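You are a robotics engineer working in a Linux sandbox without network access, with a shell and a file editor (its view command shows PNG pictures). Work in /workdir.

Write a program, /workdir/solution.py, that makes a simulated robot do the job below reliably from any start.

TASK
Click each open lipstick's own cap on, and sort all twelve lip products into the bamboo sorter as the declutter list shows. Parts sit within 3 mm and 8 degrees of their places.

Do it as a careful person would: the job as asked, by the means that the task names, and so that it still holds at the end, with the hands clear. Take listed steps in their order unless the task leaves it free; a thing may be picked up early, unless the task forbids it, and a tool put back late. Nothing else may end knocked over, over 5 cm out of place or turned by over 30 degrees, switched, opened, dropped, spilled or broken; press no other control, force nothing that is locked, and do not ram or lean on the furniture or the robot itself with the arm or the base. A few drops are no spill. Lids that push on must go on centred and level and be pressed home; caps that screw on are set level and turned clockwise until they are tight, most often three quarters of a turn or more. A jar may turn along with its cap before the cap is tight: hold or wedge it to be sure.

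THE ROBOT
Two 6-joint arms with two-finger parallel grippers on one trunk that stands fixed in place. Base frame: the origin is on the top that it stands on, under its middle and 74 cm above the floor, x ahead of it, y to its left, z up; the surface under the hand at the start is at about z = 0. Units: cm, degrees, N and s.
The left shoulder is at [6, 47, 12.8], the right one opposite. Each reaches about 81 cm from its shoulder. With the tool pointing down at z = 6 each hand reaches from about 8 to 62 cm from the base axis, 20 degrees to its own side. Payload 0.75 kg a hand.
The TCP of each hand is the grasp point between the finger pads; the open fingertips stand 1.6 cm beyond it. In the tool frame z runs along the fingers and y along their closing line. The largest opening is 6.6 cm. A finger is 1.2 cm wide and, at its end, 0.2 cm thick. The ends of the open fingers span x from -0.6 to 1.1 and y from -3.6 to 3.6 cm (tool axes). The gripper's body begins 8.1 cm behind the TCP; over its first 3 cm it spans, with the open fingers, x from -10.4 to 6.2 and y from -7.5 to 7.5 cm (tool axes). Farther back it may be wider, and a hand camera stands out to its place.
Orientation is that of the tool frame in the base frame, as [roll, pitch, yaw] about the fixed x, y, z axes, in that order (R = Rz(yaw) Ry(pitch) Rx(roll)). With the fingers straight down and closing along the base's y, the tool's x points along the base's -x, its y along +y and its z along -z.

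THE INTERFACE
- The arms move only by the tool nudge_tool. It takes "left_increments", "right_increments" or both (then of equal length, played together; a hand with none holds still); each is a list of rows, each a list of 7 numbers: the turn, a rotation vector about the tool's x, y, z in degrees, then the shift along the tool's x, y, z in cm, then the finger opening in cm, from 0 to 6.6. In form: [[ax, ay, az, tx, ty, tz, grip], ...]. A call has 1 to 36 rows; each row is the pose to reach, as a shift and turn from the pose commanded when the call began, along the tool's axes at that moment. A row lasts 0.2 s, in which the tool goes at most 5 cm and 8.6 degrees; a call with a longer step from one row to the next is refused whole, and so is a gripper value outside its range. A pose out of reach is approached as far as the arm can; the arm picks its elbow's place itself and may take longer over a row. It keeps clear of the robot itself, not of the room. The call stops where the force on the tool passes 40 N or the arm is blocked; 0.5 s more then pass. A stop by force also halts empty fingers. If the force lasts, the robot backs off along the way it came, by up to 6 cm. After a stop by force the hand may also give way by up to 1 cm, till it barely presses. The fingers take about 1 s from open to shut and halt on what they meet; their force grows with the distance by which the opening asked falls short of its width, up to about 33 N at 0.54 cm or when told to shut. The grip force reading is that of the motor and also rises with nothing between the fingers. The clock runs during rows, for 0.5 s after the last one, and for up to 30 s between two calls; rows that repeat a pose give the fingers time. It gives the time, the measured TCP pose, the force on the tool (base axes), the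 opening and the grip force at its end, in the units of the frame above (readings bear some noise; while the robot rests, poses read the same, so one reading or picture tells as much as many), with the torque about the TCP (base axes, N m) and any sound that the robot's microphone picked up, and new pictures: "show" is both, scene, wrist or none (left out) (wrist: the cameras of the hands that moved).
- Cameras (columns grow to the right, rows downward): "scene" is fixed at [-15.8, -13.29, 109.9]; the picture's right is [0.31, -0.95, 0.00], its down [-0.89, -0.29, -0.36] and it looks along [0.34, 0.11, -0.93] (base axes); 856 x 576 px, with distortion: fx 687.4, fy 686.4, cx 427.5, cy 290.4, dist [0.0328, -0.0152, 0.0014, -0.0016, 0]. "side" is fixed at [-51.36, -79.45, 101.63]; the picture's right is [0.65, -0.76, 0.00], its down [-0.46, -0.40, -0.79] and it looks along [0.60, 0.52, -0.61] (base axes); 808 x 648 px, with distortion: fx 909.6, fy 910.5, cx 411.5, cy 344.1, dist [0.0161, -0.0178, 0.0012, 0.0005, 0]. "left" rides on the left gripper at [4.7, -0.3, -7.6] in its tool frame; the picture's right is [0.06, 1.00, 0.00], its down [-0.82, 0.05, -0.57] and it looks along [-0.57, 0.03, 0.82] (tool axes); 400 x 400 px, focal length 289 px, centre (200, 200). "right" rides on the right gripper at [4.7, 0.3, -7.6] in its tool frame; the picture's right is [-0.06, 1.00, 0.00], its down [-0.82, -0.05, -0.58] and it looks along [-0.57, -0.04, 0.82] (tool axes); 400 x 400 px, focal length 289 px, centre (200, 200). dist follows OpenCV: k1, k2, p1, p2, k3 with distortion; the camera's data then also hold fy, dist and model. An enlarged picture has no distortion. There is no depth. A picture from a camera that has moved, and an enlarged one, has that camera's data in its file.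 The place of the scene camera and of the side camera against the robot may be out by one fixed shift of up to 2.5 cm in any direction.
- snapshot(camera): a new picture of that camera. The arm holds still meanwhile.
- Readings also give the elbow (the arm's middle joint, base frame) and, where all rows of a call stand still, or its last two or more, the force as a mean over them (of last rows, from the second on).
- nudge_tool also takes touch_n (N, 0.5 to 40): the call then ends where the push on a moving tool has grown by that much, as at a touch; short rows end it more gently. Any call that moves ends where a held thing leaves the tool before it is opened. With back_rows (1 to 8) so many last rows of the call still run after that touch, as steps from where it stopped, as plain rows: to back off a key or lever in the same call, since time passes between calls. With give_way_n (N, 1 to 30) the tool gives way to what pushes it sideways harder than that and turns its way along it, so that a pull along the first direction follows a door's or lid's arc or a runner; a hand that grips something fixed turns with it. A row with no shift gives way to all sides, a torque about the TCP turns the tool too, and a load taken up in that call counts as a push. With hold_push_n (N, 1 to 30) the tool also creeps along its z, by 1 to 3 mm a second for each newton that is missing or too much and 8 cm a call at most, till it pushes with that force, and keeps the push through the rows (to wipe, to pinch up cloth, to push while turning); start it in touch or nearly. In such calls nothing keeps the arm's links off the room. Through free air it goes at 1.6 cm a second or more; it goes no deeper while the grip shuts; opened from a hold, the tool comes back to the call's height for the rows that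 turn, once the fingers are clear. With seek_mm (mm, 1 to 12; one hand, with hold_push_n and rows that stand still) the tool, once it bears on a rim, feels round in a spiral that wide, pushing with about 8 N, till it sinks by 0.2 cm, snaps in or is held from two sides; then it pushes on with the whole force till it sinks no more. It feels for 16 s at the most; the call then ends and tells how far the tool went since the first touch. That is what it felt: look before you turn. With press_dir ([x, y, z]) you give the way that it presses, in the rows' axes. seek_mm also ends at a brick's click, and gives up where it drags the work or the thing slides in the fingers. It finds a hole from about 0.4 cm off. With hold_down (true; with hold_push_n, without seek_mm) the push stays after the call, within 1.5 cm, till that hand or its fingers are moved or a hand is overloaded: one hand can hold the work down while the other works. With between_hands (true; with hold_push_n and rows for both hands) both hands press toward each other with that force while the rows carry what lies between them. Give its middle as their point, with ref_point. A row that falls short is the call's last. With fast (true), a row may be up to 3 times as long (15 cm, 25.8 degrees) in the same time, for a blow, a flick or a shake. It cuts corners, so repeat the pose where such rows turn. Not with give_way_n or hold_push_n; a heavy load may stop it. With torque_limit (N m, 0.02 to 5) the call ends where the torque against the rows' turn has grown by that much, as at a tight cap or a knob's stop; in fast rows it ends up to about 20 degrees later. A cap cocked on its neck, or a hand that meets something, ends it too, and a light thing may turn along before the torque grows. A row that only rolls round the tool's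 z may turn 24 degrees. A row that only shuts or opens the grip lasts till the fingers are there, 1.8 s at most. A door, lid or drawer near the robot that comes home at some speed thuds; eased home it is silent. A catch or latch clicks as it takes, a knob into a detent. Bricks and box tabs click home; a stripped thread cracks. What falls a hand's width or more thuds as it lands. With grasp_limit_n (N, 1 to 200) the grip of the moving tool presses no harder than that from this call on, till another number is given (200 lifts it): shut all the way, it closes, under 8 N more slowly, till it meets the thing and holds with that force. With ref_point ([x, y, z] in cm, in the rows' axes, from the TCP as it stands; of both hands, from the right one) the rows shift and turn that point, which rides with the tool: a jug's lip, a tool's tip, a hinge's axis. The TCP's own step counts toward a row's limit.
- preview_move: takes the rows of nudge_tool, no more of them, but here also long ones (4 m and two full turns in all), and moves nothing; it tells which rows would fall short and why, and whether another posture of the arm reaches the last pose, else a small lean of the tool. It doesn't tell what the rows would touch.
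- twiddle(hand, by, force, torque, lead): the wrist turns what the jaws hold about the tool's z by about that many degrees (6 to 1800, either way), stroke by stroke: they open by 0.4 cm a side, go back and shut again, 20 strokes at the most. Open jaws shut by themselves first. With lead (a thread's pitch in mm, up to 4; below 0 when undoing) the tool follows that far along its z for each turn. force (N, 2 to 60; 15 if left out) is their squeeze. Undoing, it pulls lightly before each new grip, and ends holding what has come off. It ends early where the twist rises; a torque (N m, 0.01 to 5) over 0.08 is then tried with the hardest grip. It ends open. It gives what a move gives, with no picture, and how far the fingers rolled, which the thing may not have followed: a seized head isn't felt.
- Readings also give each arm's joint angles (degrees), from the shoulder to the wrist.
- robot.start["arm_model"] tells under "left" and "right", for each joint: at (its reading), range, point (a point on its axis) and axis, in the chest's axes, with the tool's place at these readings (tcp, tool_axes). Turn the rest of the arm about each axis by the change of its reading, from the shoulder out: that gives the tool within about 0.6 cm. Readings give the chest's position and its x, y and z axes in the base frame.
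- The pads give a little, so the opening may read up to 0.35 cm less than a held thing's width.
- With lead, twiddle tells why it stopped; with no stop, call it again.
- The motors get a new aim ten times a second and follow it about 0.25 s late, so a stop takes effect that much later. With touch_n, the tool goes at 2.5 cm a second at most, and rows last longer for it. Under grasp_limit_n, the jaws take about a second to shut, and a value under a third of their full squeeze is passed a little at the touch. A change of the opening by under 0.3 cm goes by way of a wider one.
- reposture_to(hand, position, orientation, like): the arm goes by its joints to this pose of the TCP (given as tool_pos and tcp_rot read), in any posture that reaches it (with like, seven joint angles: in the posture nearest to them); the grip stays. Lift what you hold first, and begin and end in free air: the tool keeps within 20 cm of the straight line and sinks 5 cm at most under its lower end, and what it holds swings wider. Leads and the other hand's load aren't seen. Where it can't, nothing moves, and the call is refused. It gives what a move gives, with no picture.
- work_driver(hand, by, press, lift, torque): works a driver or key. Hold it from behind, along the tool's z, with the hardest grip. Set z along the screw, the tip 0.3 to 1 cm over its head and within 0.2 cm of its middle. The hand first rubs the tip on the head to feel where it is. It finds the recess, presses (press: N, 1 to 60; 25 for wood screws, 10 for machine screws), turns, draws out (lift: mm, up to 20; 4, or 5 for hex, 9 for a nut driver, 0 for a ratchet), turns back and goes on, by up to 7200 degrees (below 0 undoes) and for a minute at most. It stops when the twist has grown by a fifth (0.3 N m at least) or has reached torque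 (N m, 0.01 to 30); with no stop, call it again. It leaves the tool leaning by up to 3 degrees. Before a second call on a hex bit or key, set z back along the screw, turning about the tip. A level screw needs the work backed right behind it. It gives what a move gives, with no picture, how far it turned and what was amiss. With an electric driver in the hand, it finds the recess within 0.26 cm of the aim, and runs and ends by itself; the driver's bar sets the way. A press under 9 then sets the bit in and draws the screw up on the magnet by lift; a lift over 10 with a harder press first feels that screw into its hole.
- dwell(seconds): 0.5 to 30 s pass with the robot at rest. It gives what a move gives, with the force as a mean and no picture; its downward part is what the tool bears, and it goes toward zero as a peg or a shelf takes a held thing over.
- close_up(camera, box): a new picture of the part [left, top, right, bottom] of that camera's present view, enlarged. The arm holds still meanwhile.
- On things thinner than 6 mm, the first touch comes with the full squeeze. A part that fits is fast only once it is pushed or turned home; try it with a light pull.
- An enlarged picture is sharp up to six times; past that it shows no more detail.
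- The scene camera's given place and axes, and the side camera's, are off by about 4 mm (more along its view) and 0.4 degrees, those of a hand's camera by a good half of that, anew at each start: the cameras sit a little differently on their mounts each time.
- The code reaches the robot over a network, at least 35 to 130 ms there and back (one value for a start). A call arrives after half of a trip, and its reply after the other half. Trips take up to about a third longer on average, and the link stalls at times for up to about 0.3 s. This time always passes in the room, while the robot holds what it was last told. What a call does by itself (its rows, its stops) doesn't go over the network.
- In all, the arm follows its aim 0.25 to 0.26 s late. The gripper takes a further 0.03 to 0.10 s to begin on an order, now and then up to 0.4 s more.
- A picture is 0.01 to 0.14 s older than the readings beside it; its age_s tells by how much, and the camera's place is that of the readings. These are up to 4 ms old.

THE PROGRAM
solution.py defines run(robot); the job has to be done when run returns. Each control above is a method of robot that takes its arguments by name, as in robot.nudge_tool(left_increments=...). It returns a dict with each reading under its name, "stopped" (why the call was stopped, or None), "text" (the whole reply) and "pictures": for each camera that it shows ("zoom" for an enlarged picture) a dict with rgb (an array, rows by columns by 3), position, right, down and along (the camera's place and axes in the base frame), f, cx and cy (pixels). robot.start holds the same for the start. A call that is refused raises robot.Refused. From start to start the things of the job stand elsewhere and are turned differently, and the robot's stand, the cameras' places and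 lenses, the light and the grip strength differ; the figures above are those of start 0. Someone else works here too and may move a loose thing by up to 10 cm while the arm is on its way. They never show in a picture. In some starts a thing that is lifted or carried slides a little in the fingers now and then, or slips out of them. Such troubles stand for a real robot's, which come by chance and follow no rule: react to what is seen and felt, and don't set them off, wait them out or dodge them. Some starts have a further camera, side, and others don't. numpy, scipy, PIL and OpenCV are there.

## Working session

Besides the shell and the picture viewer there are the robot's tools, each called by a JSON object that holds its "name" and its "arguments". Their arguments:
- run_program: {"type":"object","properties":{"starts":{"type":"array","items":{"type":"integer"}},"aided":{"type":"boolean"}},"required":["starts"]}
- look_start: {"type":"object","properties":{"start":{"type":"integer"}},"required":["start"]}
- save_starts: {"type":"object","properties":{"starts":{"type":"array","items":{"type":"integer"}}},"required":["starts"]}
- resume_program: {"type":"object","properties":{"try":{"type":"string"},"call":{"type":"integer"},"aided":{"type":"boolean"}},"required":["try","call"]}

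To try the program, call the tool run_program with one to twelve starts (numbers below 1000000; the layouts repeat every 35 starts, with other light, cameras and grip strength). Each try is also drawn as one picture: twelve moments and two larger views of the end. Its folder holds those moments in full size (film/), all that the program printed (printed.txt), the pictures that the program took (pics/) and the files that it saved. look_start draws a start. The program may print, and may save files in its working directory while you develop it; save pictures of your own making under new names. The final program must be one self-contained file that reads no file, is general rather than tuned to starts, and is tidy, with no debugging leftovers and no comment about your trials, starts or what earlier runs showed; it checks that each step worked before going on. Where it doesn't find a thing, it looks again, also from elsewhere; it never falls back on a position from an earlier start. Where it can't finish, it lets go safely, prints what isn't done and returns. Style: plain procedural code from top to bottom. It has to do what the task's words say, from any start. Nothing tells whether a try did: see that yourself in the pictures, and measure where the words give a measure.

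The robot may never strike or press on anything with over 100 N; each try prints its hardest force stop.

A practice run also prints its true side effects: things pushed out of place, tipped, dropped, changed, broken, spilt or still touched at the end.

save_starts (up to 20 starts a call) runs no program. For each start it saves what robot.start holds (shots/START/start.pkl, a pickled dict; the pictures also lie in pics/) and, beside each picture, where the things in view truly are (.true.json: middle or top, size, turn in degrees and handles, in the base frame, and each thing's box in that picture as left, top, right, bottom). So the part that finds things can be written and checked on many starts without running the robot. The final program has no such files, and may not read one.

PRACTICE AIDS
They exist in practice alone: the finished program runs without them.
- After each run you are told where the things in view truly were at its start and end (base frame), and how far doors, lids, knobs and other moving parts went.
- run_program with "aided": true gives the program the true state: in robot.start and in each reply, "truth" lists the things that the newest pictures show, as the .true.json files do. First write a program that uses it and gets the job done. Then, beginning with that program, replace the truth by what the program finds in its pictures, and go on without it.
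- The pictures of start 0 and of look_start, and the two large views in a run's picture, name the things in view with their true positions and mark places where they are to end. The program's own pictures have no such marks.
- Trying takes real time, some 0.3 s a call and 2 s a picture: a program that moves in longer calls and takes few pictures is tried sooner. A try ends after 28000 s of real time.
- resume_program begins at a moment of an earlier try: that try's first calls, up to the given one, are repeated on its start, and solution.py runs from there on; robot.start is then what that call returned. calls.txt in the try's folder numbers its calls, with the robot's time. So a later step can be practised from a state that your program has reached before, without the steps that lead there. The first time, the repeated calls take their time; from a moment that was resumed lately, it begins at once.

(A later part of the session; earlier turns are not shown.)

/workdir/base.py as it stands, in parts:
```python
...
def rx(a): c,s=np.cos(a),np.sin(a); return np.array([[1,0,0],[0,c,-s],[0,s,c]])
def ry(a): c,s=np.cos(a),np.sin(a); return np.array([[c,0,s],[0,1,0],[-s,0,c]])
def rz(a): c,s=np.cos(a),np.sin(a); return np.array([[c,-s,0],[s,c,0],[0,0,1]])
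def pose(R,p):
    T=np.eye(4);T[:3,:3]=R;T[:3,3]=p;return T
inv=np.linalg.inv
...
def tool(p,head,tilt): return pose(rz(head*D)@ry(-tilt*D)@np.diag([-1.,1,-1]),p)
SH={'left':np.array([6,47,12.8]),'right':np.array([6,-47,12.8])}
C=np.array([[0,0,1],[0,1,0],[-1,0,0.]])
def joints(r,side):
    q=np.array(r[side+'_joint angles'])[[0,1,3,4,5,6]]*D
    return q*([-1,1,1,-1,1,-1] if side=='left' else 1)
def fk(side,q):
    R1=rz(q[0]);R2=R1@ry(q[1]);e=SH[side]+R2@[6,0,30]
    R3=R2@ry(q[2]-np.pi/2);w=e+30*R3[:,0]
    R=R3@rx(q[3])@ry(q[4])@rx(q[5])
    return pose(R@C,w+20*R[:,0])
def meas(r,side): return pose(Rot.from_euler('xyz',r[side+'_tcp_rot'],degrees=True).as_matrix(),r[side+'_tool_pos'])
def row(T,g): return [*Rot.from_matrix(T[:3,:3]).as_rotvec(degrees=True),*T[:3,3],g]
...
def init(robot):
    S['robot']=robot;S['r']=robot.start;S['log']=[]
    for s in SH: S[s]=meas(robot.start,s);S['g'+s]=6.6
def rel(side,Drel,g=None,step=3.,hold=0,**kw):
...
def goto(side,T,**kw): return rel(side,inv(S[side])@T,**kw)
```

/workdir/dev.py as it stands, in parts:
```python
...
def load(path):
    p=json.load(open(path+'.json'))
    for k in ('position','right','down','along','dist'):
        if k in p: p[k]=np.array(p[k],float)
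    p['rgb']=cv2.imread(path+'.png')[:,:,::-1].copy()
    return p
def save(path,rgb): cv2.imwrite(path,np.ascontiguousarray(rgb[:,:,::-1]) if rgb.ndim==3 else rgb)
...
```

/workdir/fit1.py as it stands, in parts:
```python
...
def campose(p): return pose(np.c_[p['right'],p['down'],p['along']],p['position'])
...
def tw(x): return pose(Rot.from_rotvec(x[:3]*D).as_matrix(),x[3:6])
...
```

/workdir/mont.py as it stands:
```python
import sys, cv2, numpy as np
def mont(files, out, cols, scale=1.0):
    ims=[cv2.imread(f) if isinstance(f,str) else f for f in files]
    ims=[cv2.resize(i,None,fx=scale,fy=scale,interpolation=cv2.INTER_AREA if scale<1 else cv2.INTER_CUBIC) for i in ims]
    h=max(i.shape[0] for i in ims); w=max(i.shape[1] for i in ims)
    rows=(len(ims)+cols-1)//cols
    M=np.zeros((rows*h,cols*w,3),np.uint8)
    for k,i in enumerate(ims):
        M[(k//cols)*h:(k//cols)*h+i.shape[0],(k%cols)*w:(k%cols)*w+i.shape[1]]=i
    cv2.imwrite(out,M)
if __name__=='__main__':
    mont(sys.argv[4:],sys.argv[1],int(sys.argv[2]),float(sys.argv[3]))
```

```bash
cd /workdir; cat > an1.py <<'E'
from fit1 import *
from scipy.optimize import least_squares
np.set_printoptions(linewidth=200,suppress=True,precision=2)
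for st in (0,2,9):
    log=pickle.load(open(f'runs/004_start{st}/log.pkl','rb'))
    for sd in SH:
        E=np.array([row(inv(meas(r,side))@fk(side,joints(r,side)),0)[:6] for side,r,p,T in log if side==sd]); 
        E2=np.array([row(inv(campose(p))@fk(side,joints(r,side)),0)[:6] for side,r,p,T in log if side==sd])
        E3=np.array([row(inv(campose(p))@meas(r,side),0)[:6] for side,r,p,T in log if side==sd])
        print(st,sd,E.mean(0),E.std(0),E2.std(0),E3.std(0))
for st in (0,2,9):
    F=pickle.load(open(f'runs/004_start{st}/fit.pkl','rb'))
    for sd in SH:
        for side,r,p,T,C2,fr,n,H in F:
            if side!=sd or n<270 or st==0: continue
            Tm=meas(r,side);Tt=C2@inv(campose(p))@Tm
            print(st,side,n,joints(r,side)/D,'tool',np.array(row(inv(Tm)@Tt,0)[:3]),'base',Rot.from_matrix(Tt[:3,:3]@Tm[:3,:3].T).as_rotvec(degrees=True),Tt[:3,3]-Tm[:3,3])
E
python3 an1.py
```

```text
0 left [ 0.01  0.04  0.05 -0.03 -0.01  0.04] [0.05 0.05 0.05 0.02 0.03 0.02] [0.06 0.04 0.04 0.03 0.02 0.03] [0.04 0.03 0.03 0.01 0.02 0.02]
0 right [ 0.    0.04 -0.05 -0.03  0.    0.05] [0.04 0.05 0.05 0.02 0.02 0.03] [0.06 0.05 0.05 0.05 0.03 0.03] [0.04 0.06 0.03 0.04 0.02 0.02]
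2 left [-0.    0.04  0.03 -0.02 -0.    0.04] [0.04 0.05 0.04 0.02 0.03 0.03] [0.05 0.06 0.05 0.04 0.03 0.02] [0.05 0.04 0.06 0.02 0.02 0.02]
2 right [ 0.    0.03 -0.05 -0.03 -0.    0.04] [0.04 0.06 0.06 0.02 0.03 0.03] [0.07 0.09 0.05 0.03 0.04 0.04] [0.05 0.07 0.04 0.02 0.05 0.04]
9 left [-0.01  0.04  0.03 -0.03  0.    0.04] [0.05 0.06 0.05 0.02 0.04 0.04] [0.06 0.06 0.04 0.03 0.04 0.03] [0.06 0.05 0.03 0.02 0.02 0.02]
9 right [-0.01  0.06 -0.04 -0.03 -0.    0.05] [0.05 0.05 0.05 0.02 0.03 0.02] [0.07 0.04 0.05 0.07 0.03 0.02] [0.04 0.04 0.03 0.05 0.02 0.02]
2 left 478 [-53.7  13.5  89.7  -1.7  73.9  32. ] tool [-2.54  1.36  2.11] base [ 1.59 -2.54 -1.96] [-0.16  0.36 -0.17]
2 left 383 [-56.1  19.7  77.8   0.1  87.1  -6.6] tool [-2.74  0.13  1.65] base [ 1.8  -1.88 -1.86] [-0.2   0.38  0.01]
2 left 384 [-55.3  22.2  74.8  -0.4  80.   15.7] tool [-2.66  0.84  1.99] base [ 1.71 -2.33 -1.84] [-0.2   0.4  -0.13]
2 left 313 [-61.2  28.6  63.8   2.4  86.4 -42.8] tool [-2.54 -1.25  1.69] base [ 2.09 -1.99 -1.6 ] [-0.42  0.15 -0.1 ]
2 left 322 [-52.   17.5  84.8 -15.   60.7  41.7] tool [-2.1   1.69  2.73] base [ 1.77 -2.93 -1.75] [-0.41  0.32 -0.43]
2 left 316 [-59.2  20.3  75.4  -2.2  71.5  11.2] tool [-2.58  0.64  2.37] base [ 1.66 -2.64 -1.72] [-0.31  0.38 -0.25]
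2 left 303 [-57.4  41.4  40.1  -0.2 101.9 -15.9] tool [-3.05 -0.51  0.97] base [ 1.91 -2.35 -1.15] [-0.49  0.27 -0.11]
2 left 438 [-54.5  19.7  80.2   0.5  79.8  17.6] tool [-2.72  0.88  1.93] base [ 1.69 -2.32 -1.91] [-0.23  0.36 -0.11]
2 left 455 [-57.9   8.7  90.   -2.7  74.4  21.7] tool [-2.65  1.09  2.21] base [ 1.63 -2.66 -1.84] [-0.17  0.38 -0.22]
2 left 306 [-62.5  16.   83.3  -0.6  61.7   2.7] tool [-2.03  0.42  2.76] base [ 1.58 -2.37 -1.95] [-0.27  0.39 -0.24]
2 left 326 [-59.5  12.1  90.9  -5.3  55.2  15.1] tool [-2.17  0.9   2.94] base [ 1.82 -2.7  -1.89] [-0.32  0.32 -0.29]
2 right 494 [ 52.4  23.4  72.8  -1.3  85.3 -23.4] tool [-0.86  0.94 -0.65] base [-0.7   1.08  0.61] [-0.27 -0.58  0.43]
2 right 457 [ 51.7   2.4 100.7   1.2  67.3 -11.1] tool [-0.79  0.82 -0.65] base [-0.42  0.97  0.76] [-0.27 -0.62  0.13]
2 right 498 [ 57.7  22.4  72.7   0.9  82.3 -29.4] tool [-0.79  0.71 -0.67] base [-0.68  0.79  0.7 ] [-0.19 -0.67  0.31]
2 right 555 [ 54.5  22.9  74.5  -2.5  86.2 -27. ] tool [-0.51  0.79 -0.58] base [-0.71  0.67  0.53] [-0.28 -0.62  0.42]
2 right 569 [ 50.3   1.4 106.6   5.4  61.6 -28.3] tool [-1.13  0.67 -0.67] base [-0.43  1.11  0.88] [-0.22 -0.58  0.13]
2 right 467 [ 52.1  20.1  77.5  -1.9  86.9 -16. ] tool [-0.58  0.86 -0.66] base [-0.57  0.91  0.6 ] [-0.32 -0.54  0.43]
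2 right 377 [56.1  6.1 96.  -1.5 58.4  2. ] tool [-0.18  0.9  -0.58] base [-0.76  0.51  0.6 ] [-0.38 -0.61  0.04]
2 right 497 [ 52.6  15.3  85.8  -0.1  76.7 -17.8] tool [-0.35  0.78 -0.65] base [-0.63  0.57  0.66] [-0.38 -0.57  0.32]
2 right 567 [ 54.1   0.2 104.3   2.1  66.3 -16.4] tool [-0.89  0.89 -0.68] base [-0.58  1.03  0.81] [-0.22 -0.63  0.19]
2 right 393 [57.1 17.3 85.   0.1 66.2 -3.8] tool [-0.45  1.05 -0.64] base [-0.77  0.79  0.7 ] [-0.29 -0.65  0.27]
2 right 353 [55.   8.7 97.6 -0.7 75.3  8.8] tool [-0.44  1.26 -0.71] base [-0.6   1.2   0.68] [-0.23 -0.51  0.41]
2 right 483 [ 51.8   2.4 105.3  15.2  54.6 -41.4] tool [-1.2   0.49 -0.83] base [-0.44  0.83  1.22] [-0.22 -0.62  0.03]
2 right 578 [ 52.4  18.2  75.   -2.9  90.6 -32.1] tool [-0.94  0.68 -0.67] base [-0.58  1.06  0.58] [-0.26 -0.65  0.42]
2 right 443 [60.  15.8 88.7 -1.2 74.4  5.9] tool [-0.56  1.2  -0.78] base [-0.67  1.15  0.77] [-0.17 -0.63  0.39]
2 right 473 [58.1 11.1 96.4  1.3 59.8 -9. ] tool [-0.98  0.99 -0.71] base [-0.6   1.13  0.9 ] [-0.17 -0.68  0.2 ]
2 right 422 [57.9 25.8 68.  -0.6 86.9 -4.3] tool [-0.22  0.97 -0.62] base [-0.76  0.65  0.61] [-0.32 -0.62  0.41]
9 left 459 [-53.6  13.7  89.9  -1.7  73.3  32. ] tool [-3.7  -0.22  2.72] base [ 0.12 -3.86 -2.49] [-0.64 -0.59 -0.06]
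9 left 374 [-56.2  19.9  77.3   0.2  87.6  -6.6] tool [-2.99 -2.18  2.02] base [ 0.18 -3.53 -2.29] [-0.45 -0.72 -0.05]
9 left 349 [-55.4  22.3  74.9  -0.4  79.6  15.7] tool [-3.39 -1.19  2.49] base [ 0.03 -3.71 -2.32] [-0.62 -0.65  0.02]
9 left 311 [-61.3  28.3  64.1   2.4  86.2 -42.8] tool [-1.03 -3.28  2.12] base [ 0.03 -3.43 -2.13] [-0.4  -0.83  0.05]
9 left 299 [-52.1  17.2  85.3 -15.1  60.3  41.4] tool [-3.1   0.16  3.38] base [ 0.29 -4.14 -1.95] [-0.81 -0.47 -0.01]
9 left 307 [-59.3  20.9  74.8  -2.   72.   11.1] tool [-2.97 -1.4   2.85] base [-0.09 -3.77 -2.15] [-0.68 -0.66  0.14]
9 left 291 [-57.4  41.3  40.4  -0.3 101.9 -15.7] tool [-2.54 -2.8   1.28] base [-0.02 -3.71 -1.47] [-0.6  -0.78 -0.1 ]
9 left 420 [-54.7  19.6  80.3   0.6  80.1  17.6] tool [-3.6  -1.02  2.42] base [ 0.14 -3.73 -2.43] [-0.61 -0.65 -0.02]
9 left 440 [-57.8   8.8  89.7  -2.5  74.5  21.4] tool [-3.43 -0.76  2.71] base [ 0.01 -3.83 -2.24] [-0.65 -0.64  0.04]
9 left 279 [-62.2  16.1  82.8  -0.5  62.1   3. ] tool [-2.64 -1.79  3.32] base [-0.09 -3.99 -2.3 ] [-0.83 -0.73  0.21]
9 left 303 [-59.6  12.   90.9  -5.3  55.5  15.3] tool [-2.8  -1.16  3.63] base [ 0.1  -4.12 -2.31] [-0.87 -0.67  0.23]
9 right 503 [ 52.7  23.3  73.7  -1.1  84.9 -23.2] tool [ 1.09  1.72 -1.41] base [-1.93 -0.58  1.44] [-0.31 -0.22 -0.26]
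9 right 460 [ 51.6   2.1 101.4   1.4  66.6 -11.3] tool [ 1.1   1.42 -1.85] base [-1.92 -0.58  1.62] [-0.25 -0.18 -0.39]
9 right 507 [ 57.8  22.2  73.1   0.9  82.4 -29.6] tool [ 0.89  1.71 -1.52] base [-1.76 -0.87  1.47] [-0.22 -0.29 -0.42]
9 right 552 [ 54.7  22.7  75.   -2.6  86.  -26.6] tool [ 1.1   1.74 -1.35] base [-1.88 -0.73  1.41] [-0.27 -0.28 -0.21]
9 right 572 [ 50.1   1.3 107.1   5.6  61.  -28.7] tool [ 0.68  1.5  -1.96] base [-1.72 -0.68  1.77] [-0.29 -0.22 -0.49]
9 right 457 [ 52.3  20.3  77.9  -1.8  86.3 -16. ] tool [ 1.18  1.56 -1.41] base [-1.86 -0.41  1.49] [-0.26 -0.25 -0.25]
9 right 391 [55.9  6.2 96.  -1.2 58.5  1.7] tool [ 1.55  1.07 -2.1 ] base [-2.14 -1.13  1.46] [-0.32 -0.12 -0.51]
9 right 499 [ 52.4  15.2  85.8   0.2  76.9 -18.1] tool [ 1.05  1.61 -1.61] base [-1.9  -0.5   1.56] [-0.26 -0.21 -0.31]
9 right 568 [ 53.9  -0.1 104.6   2.   66.4 -16.8] tool [ 0.98  1.51 -1.9 ] base [-1.87 -0.67  1.7 ] [-0.21 -0.22 -0.39]
9 right 398 [57.4 17.5 85.   0.  66.2 -3.7] tool [ 1.55  1.29 -1.86] base [-2.05 -1.02  1.5 ] [-0.28 -0.21 -0.42]
9 right 348 [55.2  8.5 98.  -0.7 75.   9. ] tool [ 1.75  1.   -1.65] base [-1.93 -0.53  1.67] [-0.21 -0.19 -0.27]
9 right 497 [ 51.9   2.5 105.3  14.9  54.6 -41.3] tool [ 0.01  1.49 -2.09] base [-1.55 -0.7   1.92] [-0.29 -0.17 -0.64]
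9 right 574 [ 52.5  18.4  74.9  -2.8  90.8 -31.8] tool [ 0.9   1.73 -1.26] base [-1.81 -0.61  1.32] [-0.3  -0.24 -0.22]
9 right 444 [60.  16.2 88.  -1.1 74.8  6. ] tool [ 1.71  1.19 -1.7 ] base [-2.01 -0.7   1.64] [-0.18 -0.23 -0.31]
9 right 480 [58.  10.9 96.7  1.4 59.4 -9.2] tool [ 0.98  1.45 -2.04] base [-1.91 -0.71  1.74] [-0.2  -0.23 -0.44]
9 right 426 [57.8 25.7 68.2 -0.5 87.  -4.4] tool [ 1.61  1.38 -1.39] base [-1.98 -0.75  1.4 ] [-0.28 -0.22 -0.29]
```

```bash
cd /workdir; cat > an2.py <<'E'
from fit1 import *
from scipy.optimize import least_squares
np.set_printoptions(linewidth=200,suppress=True,precision=2)
def torques(q):
    R1=np.eye(3);R2=ry(q[1]);e=R2@[6,0,30];R3=R2@ry(q[2]-np.pi/2);w=e+30*R3[:,0]
    R4=R3@rx(q[3]);R=R4@ry(q[4]);c=w+8*R[:,0]
    g=np.array([0,0,-1.])
    m=[(e/2,.8),((e+w)/2,.7),(c,1.)]
    t2=sum(mm*p[0] for p,mm in m);t3=sum(mm*(p[0]-e[0]) for p,mm in m[1:])
    t4=np.cross(c-w,g)@R3[:,0];t5=np.cross(c-w,g)@R4[:,1]
    return np.array([0,t2/70,t3/40,t4/8,t5/8,0])
for st in (0,2,9):
    F=pickle.load(open(f'runs/004_start{st}/fit.pkl','rb'))
    for sd in SH:
      G=[f for f in F if f[0]==sd and f[6]>230]
      for mode in ('off','off+mount','off+mount+flex','all'):
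        def model(x,f):
            side,r,p,T,C2,fr,n,H=f;q=joints(r,side)
            dq=x[:6]*D
            if 'flex' in mode or mode=='all': dq=dq+x[15:21]*torques(q)*D
            K=inv(fk(side,q))@campose(p)
            return tw(np.r_[0,0,x[12],x[13],x[14],x[21]])@fk(side,q+dq)@K@tw(x[6:12])
        def res(x):
            out=[]
            for f in G:
                e=np.array(row(inv(f[4])@model(x,f),0)[:6]);Cov=inv(f[7])*1.0+np.diag([.05,.05,.05,.02,.02,.02])**2
                out.append(np.linalg.cholesky(inv(Cov)).T@e)
            ms=1e-3 if mode=='off' else 1
            return np.r_[np.concatenate(out),x[:6]/3,x[6:9]/.2/ms,x[9:12]/.15/ms,x[12:15]/(.5 if mode=='all' else 1e-3),x[15:21]/2,x[21]/(.3 if mode=='all' else 1e-3)]
        s=least_squares(res,np.zeros(22))
        E=np.array([row(inv(inv(campose(f[2]))@meas(f[1],sd))@inv(f[4])@model(s.x,f)@inv(campose(f[2]))@meas(f[1],sd),0)[:6] for f in G])
        print(st,sd,mode,len(G),f'{2*s.cost/len(G)/6:.2f}','off',s.x[:6],'rms',E.std(0))
        if mode=='all': print('      mount',s.x[6:12],'sorter',s.x[[12,13,14,21]],'flex',s.x[16:20])
E
python3 an2.py
```

```text
0 left off 9 2.53 off [-0.52 -0.1   0.67  1.03  0.48 -0.58] rms [0.18 0.11 0.06 0.04 0.08 0.03]
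0 left off+mount 9 0.65 off [-0.28 -0.36  0.63  0.94  1.12 -0.35] rms [0.17 0.07 0.05 0.02 0.04 0.02]
0 left off+mount+flex 9 0.64 off [-0.29 -0.3   0.48  0.96  1.1  -0.36] rms [0.18 0.07 0.05 0.02 0.04 0.02]
0 left all 9 0.49 off [-0.25 -0.19 -0.6   0.94  1.63 -0.28] rms [0.17 0.06 0.02 0.02 0.04 0.02]
      mount [-0.25  0.12  0.11 -0.16  0.09  0.23] sorter [ 0.06 -0.07  0.07 -0.41] flex [-0.1   0.59 -0.21 -0.32]
0 right off 16 1.46 off [-1.08 -0.91  0.08  3.14  1.73 -0.13] rms [0.25 0.1  0.07 0.04 0.06 0.04]
0 right off+mount 16 0.78 off [-1.04 -0.48 -0.18  2.92  1.67 -0.05] rms [0.24 0.11 0.07 0.03 0.05 0.03]
0 right off+mount+flex 16 0.75 off [-1.06 -0.45 -0.1   2.93  1.72 -0.07] rms [0.24 0.1  0.07 0.03 0.05 0.03]
0 right all 16 0.67 off [-0.98 -1.03  0.17  3.01  1.99  0.12] rms [0.22 0.1  0.06 0.03 0.06 0.04]
      mount [-0.07  0.15  0.1   0.07 -0.02 -0.22] sorter [ 0.1   0.16 -0.   -0.27] flex [ 0.17 -0.36  0.06  0.21]
2 left off 12 8.93 off [-1.01 -0.5   1.02  2.57 -0.13  0.54] rms [0.24 0.2  0.07 0.1  0.09 0.06]
2 left off+mount 12 1.55 off [-1.11 -0.04  0.32  2.35  0.04  0.46] rms [0.22 0.13 0.1  0.05 0.05 0.04]
2 left off+mount+flex 12 1.43 off [-1.11 -0.43 -0.81  2.36  0.06  0.45] rms [0.21 0.12 0.1  0.05 0.05 0.04]
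2 left all 12 0.92 off [-0.8   0.23 -1.56  2.47 -0.07  1.02] rms [0.2  0.15 0.07 0.05 0.06 0.04]
      mount [ 0.14  0.38  0.27  0.05 -0.19 -0.16] sorter [ 0.28 -0.39 -0.13  0.01] flex [ 0.    1.47 -0.23  0.03]
2 right off 20 3.92 off [-0.24 -0.73  0.44  0.32  1.26 -1.  ] rms [0.38 0.17 0.09 0.06 0.15 0.06]
2 right off+mount 20 1.45 off [-0.18 -0.07 -0.22  0.14  1.47 -0.9 ] rms [0.36 0.24 0.07 0.06 0.1  0.06]
2 right off+mount+flex 20 1.36 off [-0.17  0.11 -0.87  0.13  1.48 -0.89] rms [0.36 0.24 0.07 0.07 0.1  0.05]
2 right all 20 1.09 off [-0.01 -0.88 -0.44  0.21  1.79 -0.51] rms [0.34 0.22 0.09 0.06 0.08 0.05]
      mount [-0.12  0.16  0.11 -0.01 -0.11 -0.32] sorter [ 0.23  0.28  0.03 -0.32] flex [ 0.16  0.56  0.15 -0.23]
9 left off 12 6.36 off [-2.16 -0.73  1.16  3.01 -2.28 -0.24] rms [0.22 0.14 0.09 0.09 0.1  0.07]
9 left off+mount 12 3.48 off [-1.81 -0.81  1.11  2.7  -2.08  0.12] rms [0.19 0.1  0.14 0.07 0.07 0.07]
9 left off+mount+flex 12 2.35 off [-1.84 -1.47  1.96  2.78 -1.98  0.06] rms [0.18 0.14 0.12 0.07 0.06 0.03]
9 left all 12 0.48 off [-1.31  0.14 -0.24  2.94 -2.1   1.11] rms [0.11 0.13 0.06 0.04 0.03 0.02]
      mount [ 0.06  0.11  0.13 -0.23  0.18  0.03] sorter [ 0.56 -0.74 -0.09 -0.07] flex [-0.04  0.21 -0.1   0.11]
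9 right off 20 2.35 off [ 0.68  0.4   0.01 -1.45  0.89 -0.64] rms [0.23 0.17 0.06 0.05 0.09 0.06]
9 right off+mount 20 1.25 off [ 0.54  0.65 -0.47 -1.31  1.23 -0.78] rms [0.22 0.15 0.08 0.04 0.08 0.06]
9 right off+mount+flex 20 1.03 off [ 0.55  1.01 -1.44 -1.32  1.19 -0.77] rms [0.21 0.16 0.07 0.04 0.08 0.04]
9 right all 20 0.76 off [ 0.32 -0.15 -0.4  -1.36  1.39 -0.92] rms [0.22 0.16 0.07 0.04 0.07 0.04]
      mount [-0.19 -0.22 -0.18  0.13 -0.17 -0.11] sorter [ 0.08  0.03  0.41 -0.28] flex [ 0.11  0.52 -0.08 -0.34]
```

```bash
cd /workdir; cat >> base.py <<'E'
def ik(side,T,near=None):
    R=T[:3,:3]@C.T;w=T[:3,3]-20*R[:,0]-SH[side]
    a=np.arctan2(w[1],w[0]);r=np.hypot(w[0],w[1]);d=np.hypot(r,w[2]);L=np.hypot(6,30)
    if d>L+29.99: return None
    up=np.arctan2(w[2],r)+np.arccos((d*d+L*L-900)/(2*d*L))
    s=np.pi/2-up-np.arctan2(6,30)
    fore=np.arctan2(w[2]-L*np.sin(up),r-L*np.cos(up))
    M=(rz(a)@ry(-fore)).T@R
    return np.array([a,s,np.pi/2-s-fore,np.arctan2(M[1,0],-M[2,0]),np.arccos(M[0,0]),np.arctan2(M[0,1],M[0,2])])
def torques(q):
    R2=ry(q[1]);e=R2@[6,0,30];R3=R2@ry(q[2]-np.pi/2);w=e+30*R3[:,0]
    R4=R3@rx(q[3]);R=R4@ry(q[4]);c=w+8*R[:,0]
    g=np.array([0,0,-1.])
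    m=[(e/2,.8),((e+w)/2,.7),(c,1.)]
    t2=sum(mm*p[0] for p,mm in m);t3=sum(mm*(p[0]-e[0]) for p,mm in m[1:])
    t4=np.cross(c-w,g)@R3[:,0];t5=np.cross(c-w,g)@R4[:,1]
    return np.array([0,t2/70,t3/40,t4/8,t5/8,0])
E
python3 -c "
from base import *
np.set_printoptions(linewidth=200,suppress=True,precision=2)
log=pickle.load(open(f'runs/004_start0/log.pkl','rb'));prev=None
for side,r,p,T in log[:22]:
    qc=ik(side,T);q=ik(side,meas(r,side))
    if prev is not None: print(np.round((qc-prev)/D).astype(int),(q-qc)/D,torques(q)[1:5])
    prev=qc
"
cat > solution.py <<'E'
import sys; sys.path.insert(0,'/workdir')
from base import *
np.set_printoptions(linewidth=200,suppress=True,precision=2)
def run(robot):
    init(robot);f=open('log.txt','w')
    side='left'
    goto('right',tool([34,-44,24],0,0))
    for T in (tool([34,12,16],-50,0),tool([33,36,16],-20,0)):
        goto(side,T,hold=2)
        qc=ik(side,T)
        for j in (0,1,2,4):
            for d in [.3]*4+[-.2]*9+[.2]*3:
                qc[j]+=d*D
                r=goto(side,fk(side,qc))
                q=ik(side,meas(r,side))
                print(j,d,(qc-ik(side,T))/D,(q-ik(side,T))/D,r[side+'_tool_pos'],r['time_s'],file=f)
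        r=robot.dwell(seconds=3);print('dwell',r[side+'_tool_pos'],file=f)
E
```

```text
[ -3   6 -12   2  14 -39] [-0.05 -0.04  0.64  0.58 -0.31  0.06] [ 1.04  0.99 -0.   -0.08]
[ 1  2 -3 -1 -8 23] [-0.25  0.38 -0.13  0.67  0.91 -0.52] [1.09 1.01 0.01 0.05]
[ -6   6 -11   3   6 -59] [-0.15  0.06  0.45  0.6  -0.    0.18] [ 1.16  1.02 -0.04  0.03]
[  9 -12  21 -18 -26  85] [-0.36  1.29 -0.06  1.11  0.15 -0.38] [1.04 1.05 0.22 0.28]
[-11  -2   5  37   0 -99] [-0.1  -0.07  0.75  0.7  -0.07 -0.43] [ 0.98  1.03 -0.31  0.21]
[  4   7 -16 -23  11  68] [-0.3  -0.01  0.69  0.9  -0.14 -0.45] [1.08 1.05 0.03 0.22]
[  2  21 -35   2  30 -27] [-0.11  0.16  0.29  0.6   0.1   0.38] [ 1.29  0.99  0.   -0.06]
[ -2 -34  55  14 -40 -25] [-0.02  1.59 -0.66  0.18  0.72 -0.01] [ 0.91  1.04 -0.2   0.23]
[ -5   6 -11   3   8 -14] [-0.22  0.08  0.75  0.55 -0.03 -0.06] [ 0.98  1.04 -0.27  0.18]
[ 10   6  -5 -16  10  73] [-0.12 -0.09  0.61  0.49 -0.01 -0.22] [ 1.04  1.   -0.    0.  ]
[ -3 -13  11  -3  -6   4] [ 0.22  1.44 -0.52  0.49  0.35  0.05] [0.9  1.03 0.05 0.13]
[ -5   9  -8   2 -12 -19] [0.2  0.16 0.39 0.28 0.41 0.45] [1.03 1.07 0.01 0.33]
[ 3 -5  9 -5 -6 13] [-0.01  1.52 -0.35  0.84  0.4  -0.15] [0.97 1.06 0.08 0.37]
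[ 27 -19  24  12  13 -64] [-0.12  0.92 -0.59  0.03  0.16  0.15] [ 0.62  0.99 -0.09  0.08]
[ 6  0 -1 -6  9 49] [-0.14  0.05  0.5   0.29 -0.31 -0.33] [ 0.59  0.96 -0.   -0.07]
[-13  -3   0   1  -5 -14] [-0.04  0.71  0.15  0.3   0.56 -0.3 ] [ 0.58  0.99 -0.02  0.05]
[ 18   9  -9  -5   8 -36] [-0.18 -0.29  0.39  0.17  0.04  0.15] [ 0.7   0.97  0.06 -0.06]
[-3  2 -1  4 -4 26] [-0.01 -0.29  0.44  0.05  0.44 -0.67] [ 0.73  0.98  0.01 -0.02]
[-8 -3  1  1  4 27] [ 0.13  0.85 -0.17  0.11 -0.21 -0.25] [ 0.7   0.97 -0.   -0.07]
[  9   1  -4   0   0 -27] [0.02 0.14 0.68 0.17 0.02 0.36] [ 0.71  0.99 -0.   -0.01]
[-9 -4  4 -2  6  6] [-0.04  0.64 -0.14  0.46 -0.47 -0.44] [ 0.65  0.97  0.03 -0.12]
```

{"name": "run_program", "arguments": {"starts": [2]}}

```text
start 2: the program ran to its end; ended at 126 s after 133 calls; force stops 0; side effects: none; picture: runs/005_start2/film.png
truly, at the start (base frame, cm): slim wine lipstick middle [40.6, 33.4, 4.8], turned -90.0 degrees; slim sand lipstick middle [40.6, 42.6, 4.8], turned -90.0 degrees; slim tangerine lipstick middle [35.4, 38.0, 4.8], turned -90.0 degrees; toffee lipstick middle [48.5, 41.7, 3.4], turned -170.0 degrees; magenta lipstick middle [23.7, 48.8, 3.4], turned 30.0 degrees; grape lipstick middle [53.2, 26.6, 3.4], turned -18.0 degrees; lemon balm pot middle [21.0, -30.8, 1.2], turned -162.0 degrees; blueberry balm pot middle [21.7, -39.4, 1.2], turned -177.0 degrees; lime balm pot middle [26.9, -46.5, 1.2], turned -170.0 degrees; square aqua gloss middle [52.9, -45.9, 0.9], turned 167.0 degrees; square ruby gloss middle [22.9, -18.3, 0.9], turned 81.0 degrees; square amber gloss middle [51.7, -32.2, 0.9], turned -89.0 degrees; slim wine lipstick cap middle [26.0, 37.8, 2.1], turned 129.0 degrees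; slim sand lipstick cap middle [25.3, 26.3, 2.1], turned -170.0 degrees; slim tangerine lipstick cap middle [30.7, 47.7, 2.1], turned 43.0 degrees; toffee lipstick cap middle [20.1, 4.6, 1.9], turned -29.0 degrees
truly, at the end (base frame, cm): slim wine lipstick middle [40.6, 33.4, 4.8], turned -90.0 degrees; slim sand lipstick middle [40.6, 42.6, 4.8], turned -90.0 degrees; slim tangerine lipstick middle [35.4, 38.0, 4.8], turned -90.0 degrees; toffee lipstick middle [48.5, 41.7, 3.4], turned -170.0 degrees; magenta lipstick middle [23.7, 48.8, 3.4], turned 30.0 degrees; grape lipstick middle [53.2, 26.6, 3.4], turned -18.0 degrees; lemon balm pot middle [21.0, -30.8, 1.2], turned -162.0 degrees; blueberry balm pot middle [21.7, -39.4, 1.2], turned -177.0 degrees; lime balm pot middle [26.9, -46.5, 1.2], turned -170.0 degrees; square aqua gloss middle [52.9, -45.9, 0.9], turned 167.0 degrees; square ruby gloss middle [22.9, -18.3, 0.9], turned 81.0 degrees; square amber gloss middle [51.7, -32.2, 0.9], turned -89.0 degrees; slim wine lipstick cap middle [26.0, 37.8, 2.1], turned 129.0 degrees; slim sand lipstick cap middle [25.3, 26.3, 2.1], turned -170.0 degrees; slim tangerine lipstick cap middle [30.7, 47.7, 2.1], turned 43.0 degrees; toffee lipstick cap middle [20.1, 4.6, 1.9], turned -29.0 degrees
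```

```bash
cd /workdir; python3 - <<'E'
import re,glob
L=open(sorted(glob.glob('runs/*_start2'))[-1]+'/log.txt').read().splitlines()
import numpy as np
cur=None
for l in L:
    if l.startswith('dwell'): print('\n',l); continue
    j=int(l[0]);a=[np.array([float(x) for x in m.replace(',',' ').split()]) for m in re.findall(r'\[(.*?)\]',l)]
    if j!=cur: print('\nJ',j,end=': ');cur=j
    print(f'{a[0][j]:.1f}/{a[1][j]:.2f}',end=' ')
print(L[-2]);print(L[-3])
E
```

```text
J 0: 0.3/0.18 0.6/0.47 0.9/0.69 1.2/0.97 1.0/1.02 0.8/0.85 0.6/0.70 0.4/0.41 0.2/0.22 0.0/0.10 -0.2/-0.23 -0.4/-0.37 -0.6/-0.58 -0.4/-0.61 -0.2/-0.51 0.0/-0.31 
J 1: 0.3/0.48 0.6/0.48 0.9/1.12 1.2/1.20 1.0/1.20 0.8/1.21 0.6/1.20 0.4/1.20 0.2/1.20 0.0/1.15 -0.2/1.15 -0.4/1.13 -0.6/1.00 -0.4/0.90 -0.2/0.89 0.0/0.88 
J 2: 0.3/-0.23 0.6/0.17 0.9/0.49 1.2/0.94 1.0/0.85 0.8/0.56 0.6/0.55 0.4/0.52 0.2/-0.01 -0.0/-0.32 -0.2/-0.40 -0.4/-0.74 -0.6/-0.88 -0.4/-0.88 -0.2/-0.58 -0.0/-0.61 
J 4: 0.3/0.13 0.6/0.59 0.9/0.58 1.2/1.27 1.0/1.27 0.8/1.16 0.6/1.02 0.4/1.03 0.2/1.05 -0.0/0.46 -0.2/0.18 -0.4/0.18 -0.6/0.19 -0.4/0.10 -0.2/-0.01 -0.0/-0.03 
 dwell [34.18, 11.94, 15.58]

J 0: 0.3/-0.43 0.6/-0.08 0.9/0.35 1.2/0.59 1.0/0.69 0.8/0.64 0.6/0.47 0.4/0.27 0.2/0.12 0.0/-0.18 -0.2/-0.47 -0.4/-0.64 -0.6/-0.65 -0.4/-0.65 -0.2/-0.66 0.0/-0.37 
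J 1: 0.3/0.29 0.6/0.30 0.9/0.60 1.2/0.89 1.0/0.96 0.8/0.97 0.6/1.01 0.4/1.02 0.2/1.02 0.0/0.83 -0.2/0.75 -0.4/0.61 -0.6/0.21 -0.4/0.21 -0.2/0.20 0.0/0.23 
J 2: 0.3/-0.07 0.6/0.01 0.9/0.17 1.2/0.53 1.0/0.56 0.8/0.56 0.6/0.57 0.4/0.48 0.2/0.47 0.0/0.26 -0.2/-0.15 -0.4/-0.22 -0.6/-0.38 -0.4/-0.45 -0.2/-0.48 0.0/-0.44 
J 4: 0.3/0.02 0.6/0.44 0.9/0.52 1.2/0.84 1.0/0.82 0.8/1.06 0.6/0.79 0.4/0.79 0.2/0.17 -0.0/0.15 -0.2/0.23 -0.4/-0.26 -0.6/-0.26 -0.4/-0.39 -0.2/-0.39 -0.0/-0.41 
 dwell [33.29, 35.93, 16.03]
4 0.2 [ 0.  0.  0.  0. -0.  0.] [-0.1   0.27 -0.35  0.23 -0.41 -0.16] [33.31, 35.9, 16.04] 122.0
4 0.2 [ 0.   0.   0.   0.  -0.2  0. ] [-0.09  0.28 -0.38  0.23 -0.39 -0.15] [33.32, 35.9, 16.05] 121.2
```

```bash
cd /workdir; cat > solution.py <<'E'
import sys; sys.path.insert(0,'/workdir')
from base import *
np.set_printoptions(linewidth=200,suppress=True,precision=2)
def run(robot):
    init(robot);f=open('log.txt','w')
    side='left'
    goto('right',tool([34,-44,24],0,0))
    T=tool([34,12,16],-50,0)
    goto(side,T,hold=2);q0=ik(side,T)
    def pr(t,r): print(t,np.array(r[side+'_tool_pos'])-T[:3,3],(ik(side,meas(r,side))-q0)/D,r[side+'_contact_force'],r['time_s'],file=f)
    for k in range(6): pr('zero',rel(side,np.eye(4)))
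    for k in range(3): pr('dwell',robot.dwell(seconds=1))
    for k in range(3): pr('zero5',rel(side,np.eye(4),hold=5))
    for k in range(5):
        rel(side,pose(np.eye(3),[0,0,-4]));pr('updown',rel(side,pose(np.eye(3),[0,0,4]),step=1))
    for k in range(5):
        rel(side,pose(np.eye(3),[0,0,-4]));pr('updown slow',rel(side,pose(np.eye(3),[0,0,4]),step=.2))
    for k in range(12): pr('down',rel(side,pose(np.eye(3),[0,0,.3])))
    for k in range(12): pr('up',rel(side,pose(np.eye(3),[0,0,-.3])))
    for k in range(8): pr('down t',rel(side,pose(np.eye(3),[0,0,.3]),touch_n=10))
E
```

```text
(no output)
```

{"name": "run_program", "arguments": {"starts": [2]}}

```text
start 2: the program ran to its end; ended at 89 s after 66 calls; force stops 0; side effects: none; picture: runs/006_start2/film.png
truly, at the start (base frame, cm): slim wine lipstick middle [40.6, 33.4, 4.8], turned -90.0 degrees; slim sand lipstick middle [40.6, 42.6, 4.8], turned -90.0 degrees; slim tangerine lipstick middle [35.4, 38.0, 4.8], turned -90.0 degrees; toffee lipstick middle [48.5, 41.7, 3.4], turned -170.0 degrees; magenta lipstick middle [23.7, 48.8, 3.4], turned 30.0 degrees; grape lipstick middle [53.2, 26.6, 3.4], turned -18.0 degrees; lemon balm pot middle [21.0, -30.8, 1.2], turned -162.0 degrees; blueberry balm pot middle [21.7, -39.4, 1.2], turned -177.0 degrees; lime balm pot middle [26.9, -46.5, 1.2], turned -170.0 degrees; square aqua gloss middle [52.9, -45.9, 0.9], turned 167.0 degrees; square ruby gloss middle [22.9, -18.3, 0.9], turned 81.0 degrees; square amber gloss middle [51.7, -32.2, 0.9], turned -89.0 degrees; slim wine lipstick cap middle [26.0, 37.8, 2.1], turned 129.0 degrees; slim sand lipstick cap middle [25.3, 26.3, 2.1], turned -170.0 degrees; slim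 tangerine lipstick cap middle [30.7, 47.7, 2.1], turned 43.0 degrees; toffee lipstick cap middle [20.1, 4.6, 1.9], turned -29.0 degrees
truly, at the end (base frame, cm): slim wine lipstick middle [40.6, 33.4, 4.8], turned -90.0 degrees; slim sand lipstick middle [40.6, 42.6, 4.8], turned -90.0 degrees; slim tangerine lipstick middle [35.4, 38.0, 4.8], turned -90.0 degrees; toffee lipstick middle [48.5, 41.7, 3.4], turned -170.0 degrees; magenta lipstick middle [23.7, 48.8, 3.4], turned 30.0 degrees; grape lipstick middle [53.2, 26.6, 3.4], turned -18.0 degrees; lemon balm pot middle [21.0, -30.8, 1.2], turned -162.0 degrees; blueberry balm pot middle [21.7, -39.4, 1.2], turned -177.0 degrees; lime balm pot middle [26.9, -46.5, 1.2], turned -170.0 degrees; square aqua gloss middle [52.9, -45.9, 0.9], turned 167.0 degrees; square ruby gloss middle [22.9, -18.3, 0.9], turned 81.0 degrees; square amber gloss middle [51.7, -32.2, 0.9], turned -89.0 degrees; slim wine lipstick cap middle [26.0, 37.8, 2.1], turned 129.0 degrees; slim sand lipstick cap middle [25.3, 26.3, 2.1], turned -170.0 degrees; slim tangerine lipstick cap middle [30.7, 47.7, 2.1], turned 43.0 degrees; toffee lipstick cap middle [20.1, 4.6, 1.9], turned -29.0 degrees
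```

```bash
cd /workdir; cat $(ls -d runs/* | tail -1)/log.txt
```

```text
zero [ 0.08  0.28 -0.25] [ 0.13  0.36 -0.06  0.38  0.61 -0.01] [-4.1, 6.2, -0.5] 5.4
zero [ 0.09  0.26 -0.24] [ 0.13  0.4  -0.14  0.38  0.65 -0.01] [-3.8, 5.4, -1.2] 6.2
zero [ 0.1   0.25 -0.23] [ 0.13  0.36 -0.09  0.38  0.54 -0.01] [-4.0, 5.0, -1.1] 7.1
zero [ 0.11  0.24 -0.23] [ 0.13  0.39 -0.14  0.38  0.56 -0.01] [-3.3, 5.0, -1.9] 7.9
zero [ 0.09  0.2  -0.22] [ 0.08  0.42 -0.21  0.38  0.6  -0.06] [-3.2, 4.5, -0.7] 8.8
zero [ 0.1   0.19 -0.22] [ 0.08  0.45 -0.25  0.38  0.61 -0.06] [-4.1, 3.4, -0.8] 9.6
dwell [ 0.11  0.17 -0.22] [ 0.07  0.42 -0.21  0.39  0.5  -0.07] [-2.9, 4.1, -0.3] 11.3
dwell [ 0.12  0.15 -0.21] [ 0.07  0.47 -0.29  0.39  0.54 -0.07] [-3.3, 3.5, -0.6] 12.9
dwell [ 0.14  0.15 -0.19] [ 0.09  0.49 -0.36  0.39  0.59 -0.05] [-2.9, 3.6, 0.3] 14.6
zero5 [ 0.15  0.13 -0.2 ] [ 0.08  0.53 -0.42  0.39  0.59 -0.06] [-2.7, 3.0, -0.5] 16.4
zero5 [ 0.16  0.12 -0.2 ] [ 0.08  0.49 -0.35  0.39  0.47 -0.06] [-2.1, 2.8, -0.4] 18.3
zero5 [ 0.17  0.11 -0.2 ] [ 0.09  0.52 -0.39  0.39  0.49 -0.06] [-2.5, 1.6, 0.6] 20.1
updown [ 0.15  0.1  -0.16] [ 0.06  0.5  -0.44  0.39  0.55  0.02] [3.0, -4.3, 3.8] 22.6
updown [ 0.11  0.03 -0.11] [-0.04  0.48 -0.5   0.39  0.54  0.02] [2.2, -3.1, 3.5] 25.2
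updown [ 0.1   0.03 -0.1 ] [-0.05  0.46 -0.5   0.39  0.55  0.01] [2.0, -2.7, 1.6] 27.7
updown [ 0.1   0.01 -0.04] [-0.07  0.48 -0.64  0.39  0.67 -0.01] [2.8, -2.2, 3.5] 30.2
updown [ 0.06  0.01 -0.28] [-0.11  0.49 -0.19  0.39  0.22 -0.05] [1.9, -3.5, 2.7] 32.8
updown slow [ 0.11 -0.06 -0.01] [-0.11  0.45 -0.66  0.4   0.52 -0.06] [1.1, -2.8, 2.6] 38.5
updown slow [ 0.1  -0.01 -0.09] [-0.13  0.45 -0.51  0.49  0.47 -0.08] [3.2, -3.2, 3.2] 44.2
updown slow [ 0.11 -0.03  0.02] [-0.13  0.4  -0.64  0.5   0.55 -0.09] [1.5, -3.1, 3.2] 49.9
updown slow [ 0.09  0.03 -0.09] [-0.11  0.31 -0.29  0.5   0.29 -0.06] [1.6, -2.6, 3.0] 55.6
updown slow [ 0.12 -0.02  0.01] [-0.12  0.33 -0.51  0.5   0.4  -0.07] [2.2, -2.4, 2.9] 61.4
down [ 0.04  0.04 -0.34] [-0.15  0.29  0.22  0.5  -0.2  -0.11] [2.2, -2.5, 2.5] 62.2
down [ 0.08  0.   -0.5 ] [-0.14  0.3   0.51  0.5  -0.7  -0.11] [0.5, -1.9, 2.6] 63.1
down [ 0.07  0.03 -0.81] [-0.13  0.33  1.07  0.5  -1.28 -0.1 ] [0.8, -1.7, 2.3] 64.0
down [ 0.07  0.03 -0.99] [-0.13  0.31  1.44  0.51 -1.74 -0.1 ] [0.9, -0.9, 2.5] 64.8
down [ 0.1  -0.01 -1.21] [-0.13  0.4   1.72  0.51 -2.22 -0.11] [1.2, -1.0, 3.7] 65.7
down [ 0.09  0.02 -1.53] [-0.12  0.45  2.28  0.51 -2.81 -0.  ] [0.4, -0.8, 2.8] 66.6
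down [ 0.08  0.01 -1.78] [-0.14  0.53  2.63  0.51 -3.25 -0.02] [-0.2, -1.2, 3.2] 67.4
down [ 0.04  0.03 -2.1 ] [-0.16  0.56  3.2   0.51 -3.86 -0.05] [1.5, -1.2, 3.7] 68.3
down [ 0.12 -0.03 -2.42] [-0.13  0.87  3.36  0.51 -4.32 -0.02] [-0.1, -0.2, 2.7] 69.1
down [ 0.1   0.   -2.66] [-0.12  0.89  3.8   0.51 -4.78 -0.03] [0.8, -1.1, 3.3] 70.0
down [ 0.11 -0.04 -2.99] [-0.15  1.1   4.13  0.51 -5.31 -0.05] [-0.4, -0.9, 3.1] 70.9
down [ 0.16 -0.09 -3.28] [-0.14  1.35  4.3   0.51 -5.74 -0.05] [0.3, 0.0, 3.6] 71.8
up [ 0.17 -0.08 -3.35] [-0.12  1.44  4.3   0.51 -5.73 -0.03] [-1.9, 2.0, 0.8] 72.6
up [ 0.07  0.04 -3.32] [-0.12  1.4   4.31  0.5  -5.29 -0.12] [-2.0, 0.7, -0.4] 73.5
up [ 0.02  0.14 -3.28] [-0.08  1.44  4.17  0.49 -4.8  -0.08] [-4.0, 4.1, -3.3] 74.4
up [ 0.02  0.14 -3.07] [-0.08  1.49  3.68  0.49 -4.16 -0.07] [-2.6, 4.0, -2.5] 75.2
up [ 0.01  0.15 -2.9 ] [-0.08  1.46  3.39  0.48 -3.75 -0.07] [-2.3, 3.5, -2.8] 76.1
up [ 0.01  0.17 -2.68] [-0.07  1.42  3.04  0.48 -3.25 -0.05] [-2.5, 2.3, -2.1] 77.0
up [ 0.02  0.19 -2.54] [-0.04  1.48  2.67  0.47 -2.74 -0.01] [-1.3, 1.4, -3.4] 77.8
up [-0.02  0.22 -2.32] [-0.05  1.45  2.3   0.47 -2.14 -0.02] [-0.1, 0.3, -3.4] 78.7
up [ 0.04  0.13 -1.96] [-0.06  1.46  1.58  0.47 -1.53 -0.03] [-1.1, 2.3, -3.6] 79.5
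up [ 0.02  0.17 -1.77] [-0.05  1.38  1.33  0.47 -1.1  -0.01] [-0.4, 2.2, -3.1] 80.4
up [ 0.03  0.17 -1.57] [-0.04  1.33  1.03  0.47 -0.75 -0.  ] [-0.2, 0.3, -3.3] 81.2
up [ 0.04  0.14 -1.33] [-0.05  1.39  0.48  0.46 -0.15 -0.11] [-1.0, 0.1, -3.3] 82.1
down t [ 0.04  0.13 -1.3 ] [-0.06  1.32  0.52  0.47 -0.23 -0.02] [4.1, -3.1, -0.7] 83.0
down t [ 0.13 -0.01 -1.29] [-0.09  1.3   0.52  0.48 -0.71 -0.05] [5.4, -5.9, 2.2] 83.8
down t [ 0.14 -0.02 -1.46] [-0.09  1.31  0.83  0.48 -1.13 -0.05] [3.9, -6.1, 2.8] 84.7
down t [ 0.08  0.04 -1.75] [-0.1   1.3   1.41  0.48 -1.6  -0.07] [4.2, -5.9, 1.5] 85.5
down t [ 0.11 -0.01 -1.92] [-0.11  1.27  1.79  0.49 -2.24 -0.09] [3.0, -4.3, 1.4] 86.4
down t [ 0.11  0.   -2.13] [-0.11  1.26  2.21  0.49 -2.76 -0.09] [2.8, -4.1, 1.5] 87.2
down t [ 0.12 -0.05 -2.32] [-0.14  1.27  2.55  0.5  -3.31 -0.12] [2.7, -3.6, 2.7] 88.1
down t [ 0.13 -0.04 -2.56] [-0.12  1.29  2.99  0.5  -3.87 -0.11] [2.0, -2.5, 3.0] 89.0
```

```bash
cd /workdir
python3 -c "
from dev import *
a=load('shots/2/pics/000_scene');c=load('shots/2/pics/000_side')
from mont import mont
A=cv2.resize(a['rgb'][0:230,370:690],None,fx=3,fy=3,interpolation=cv2.INTER_CUBIC)
save('v/b.png',A); save('v/c.png',c['rgb'])
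mont(['v/b.png','v/c.png'],'v/a.png',2)
print(c['position'])
"

```

```text
[ -43.42 -114.28  132.32]
```

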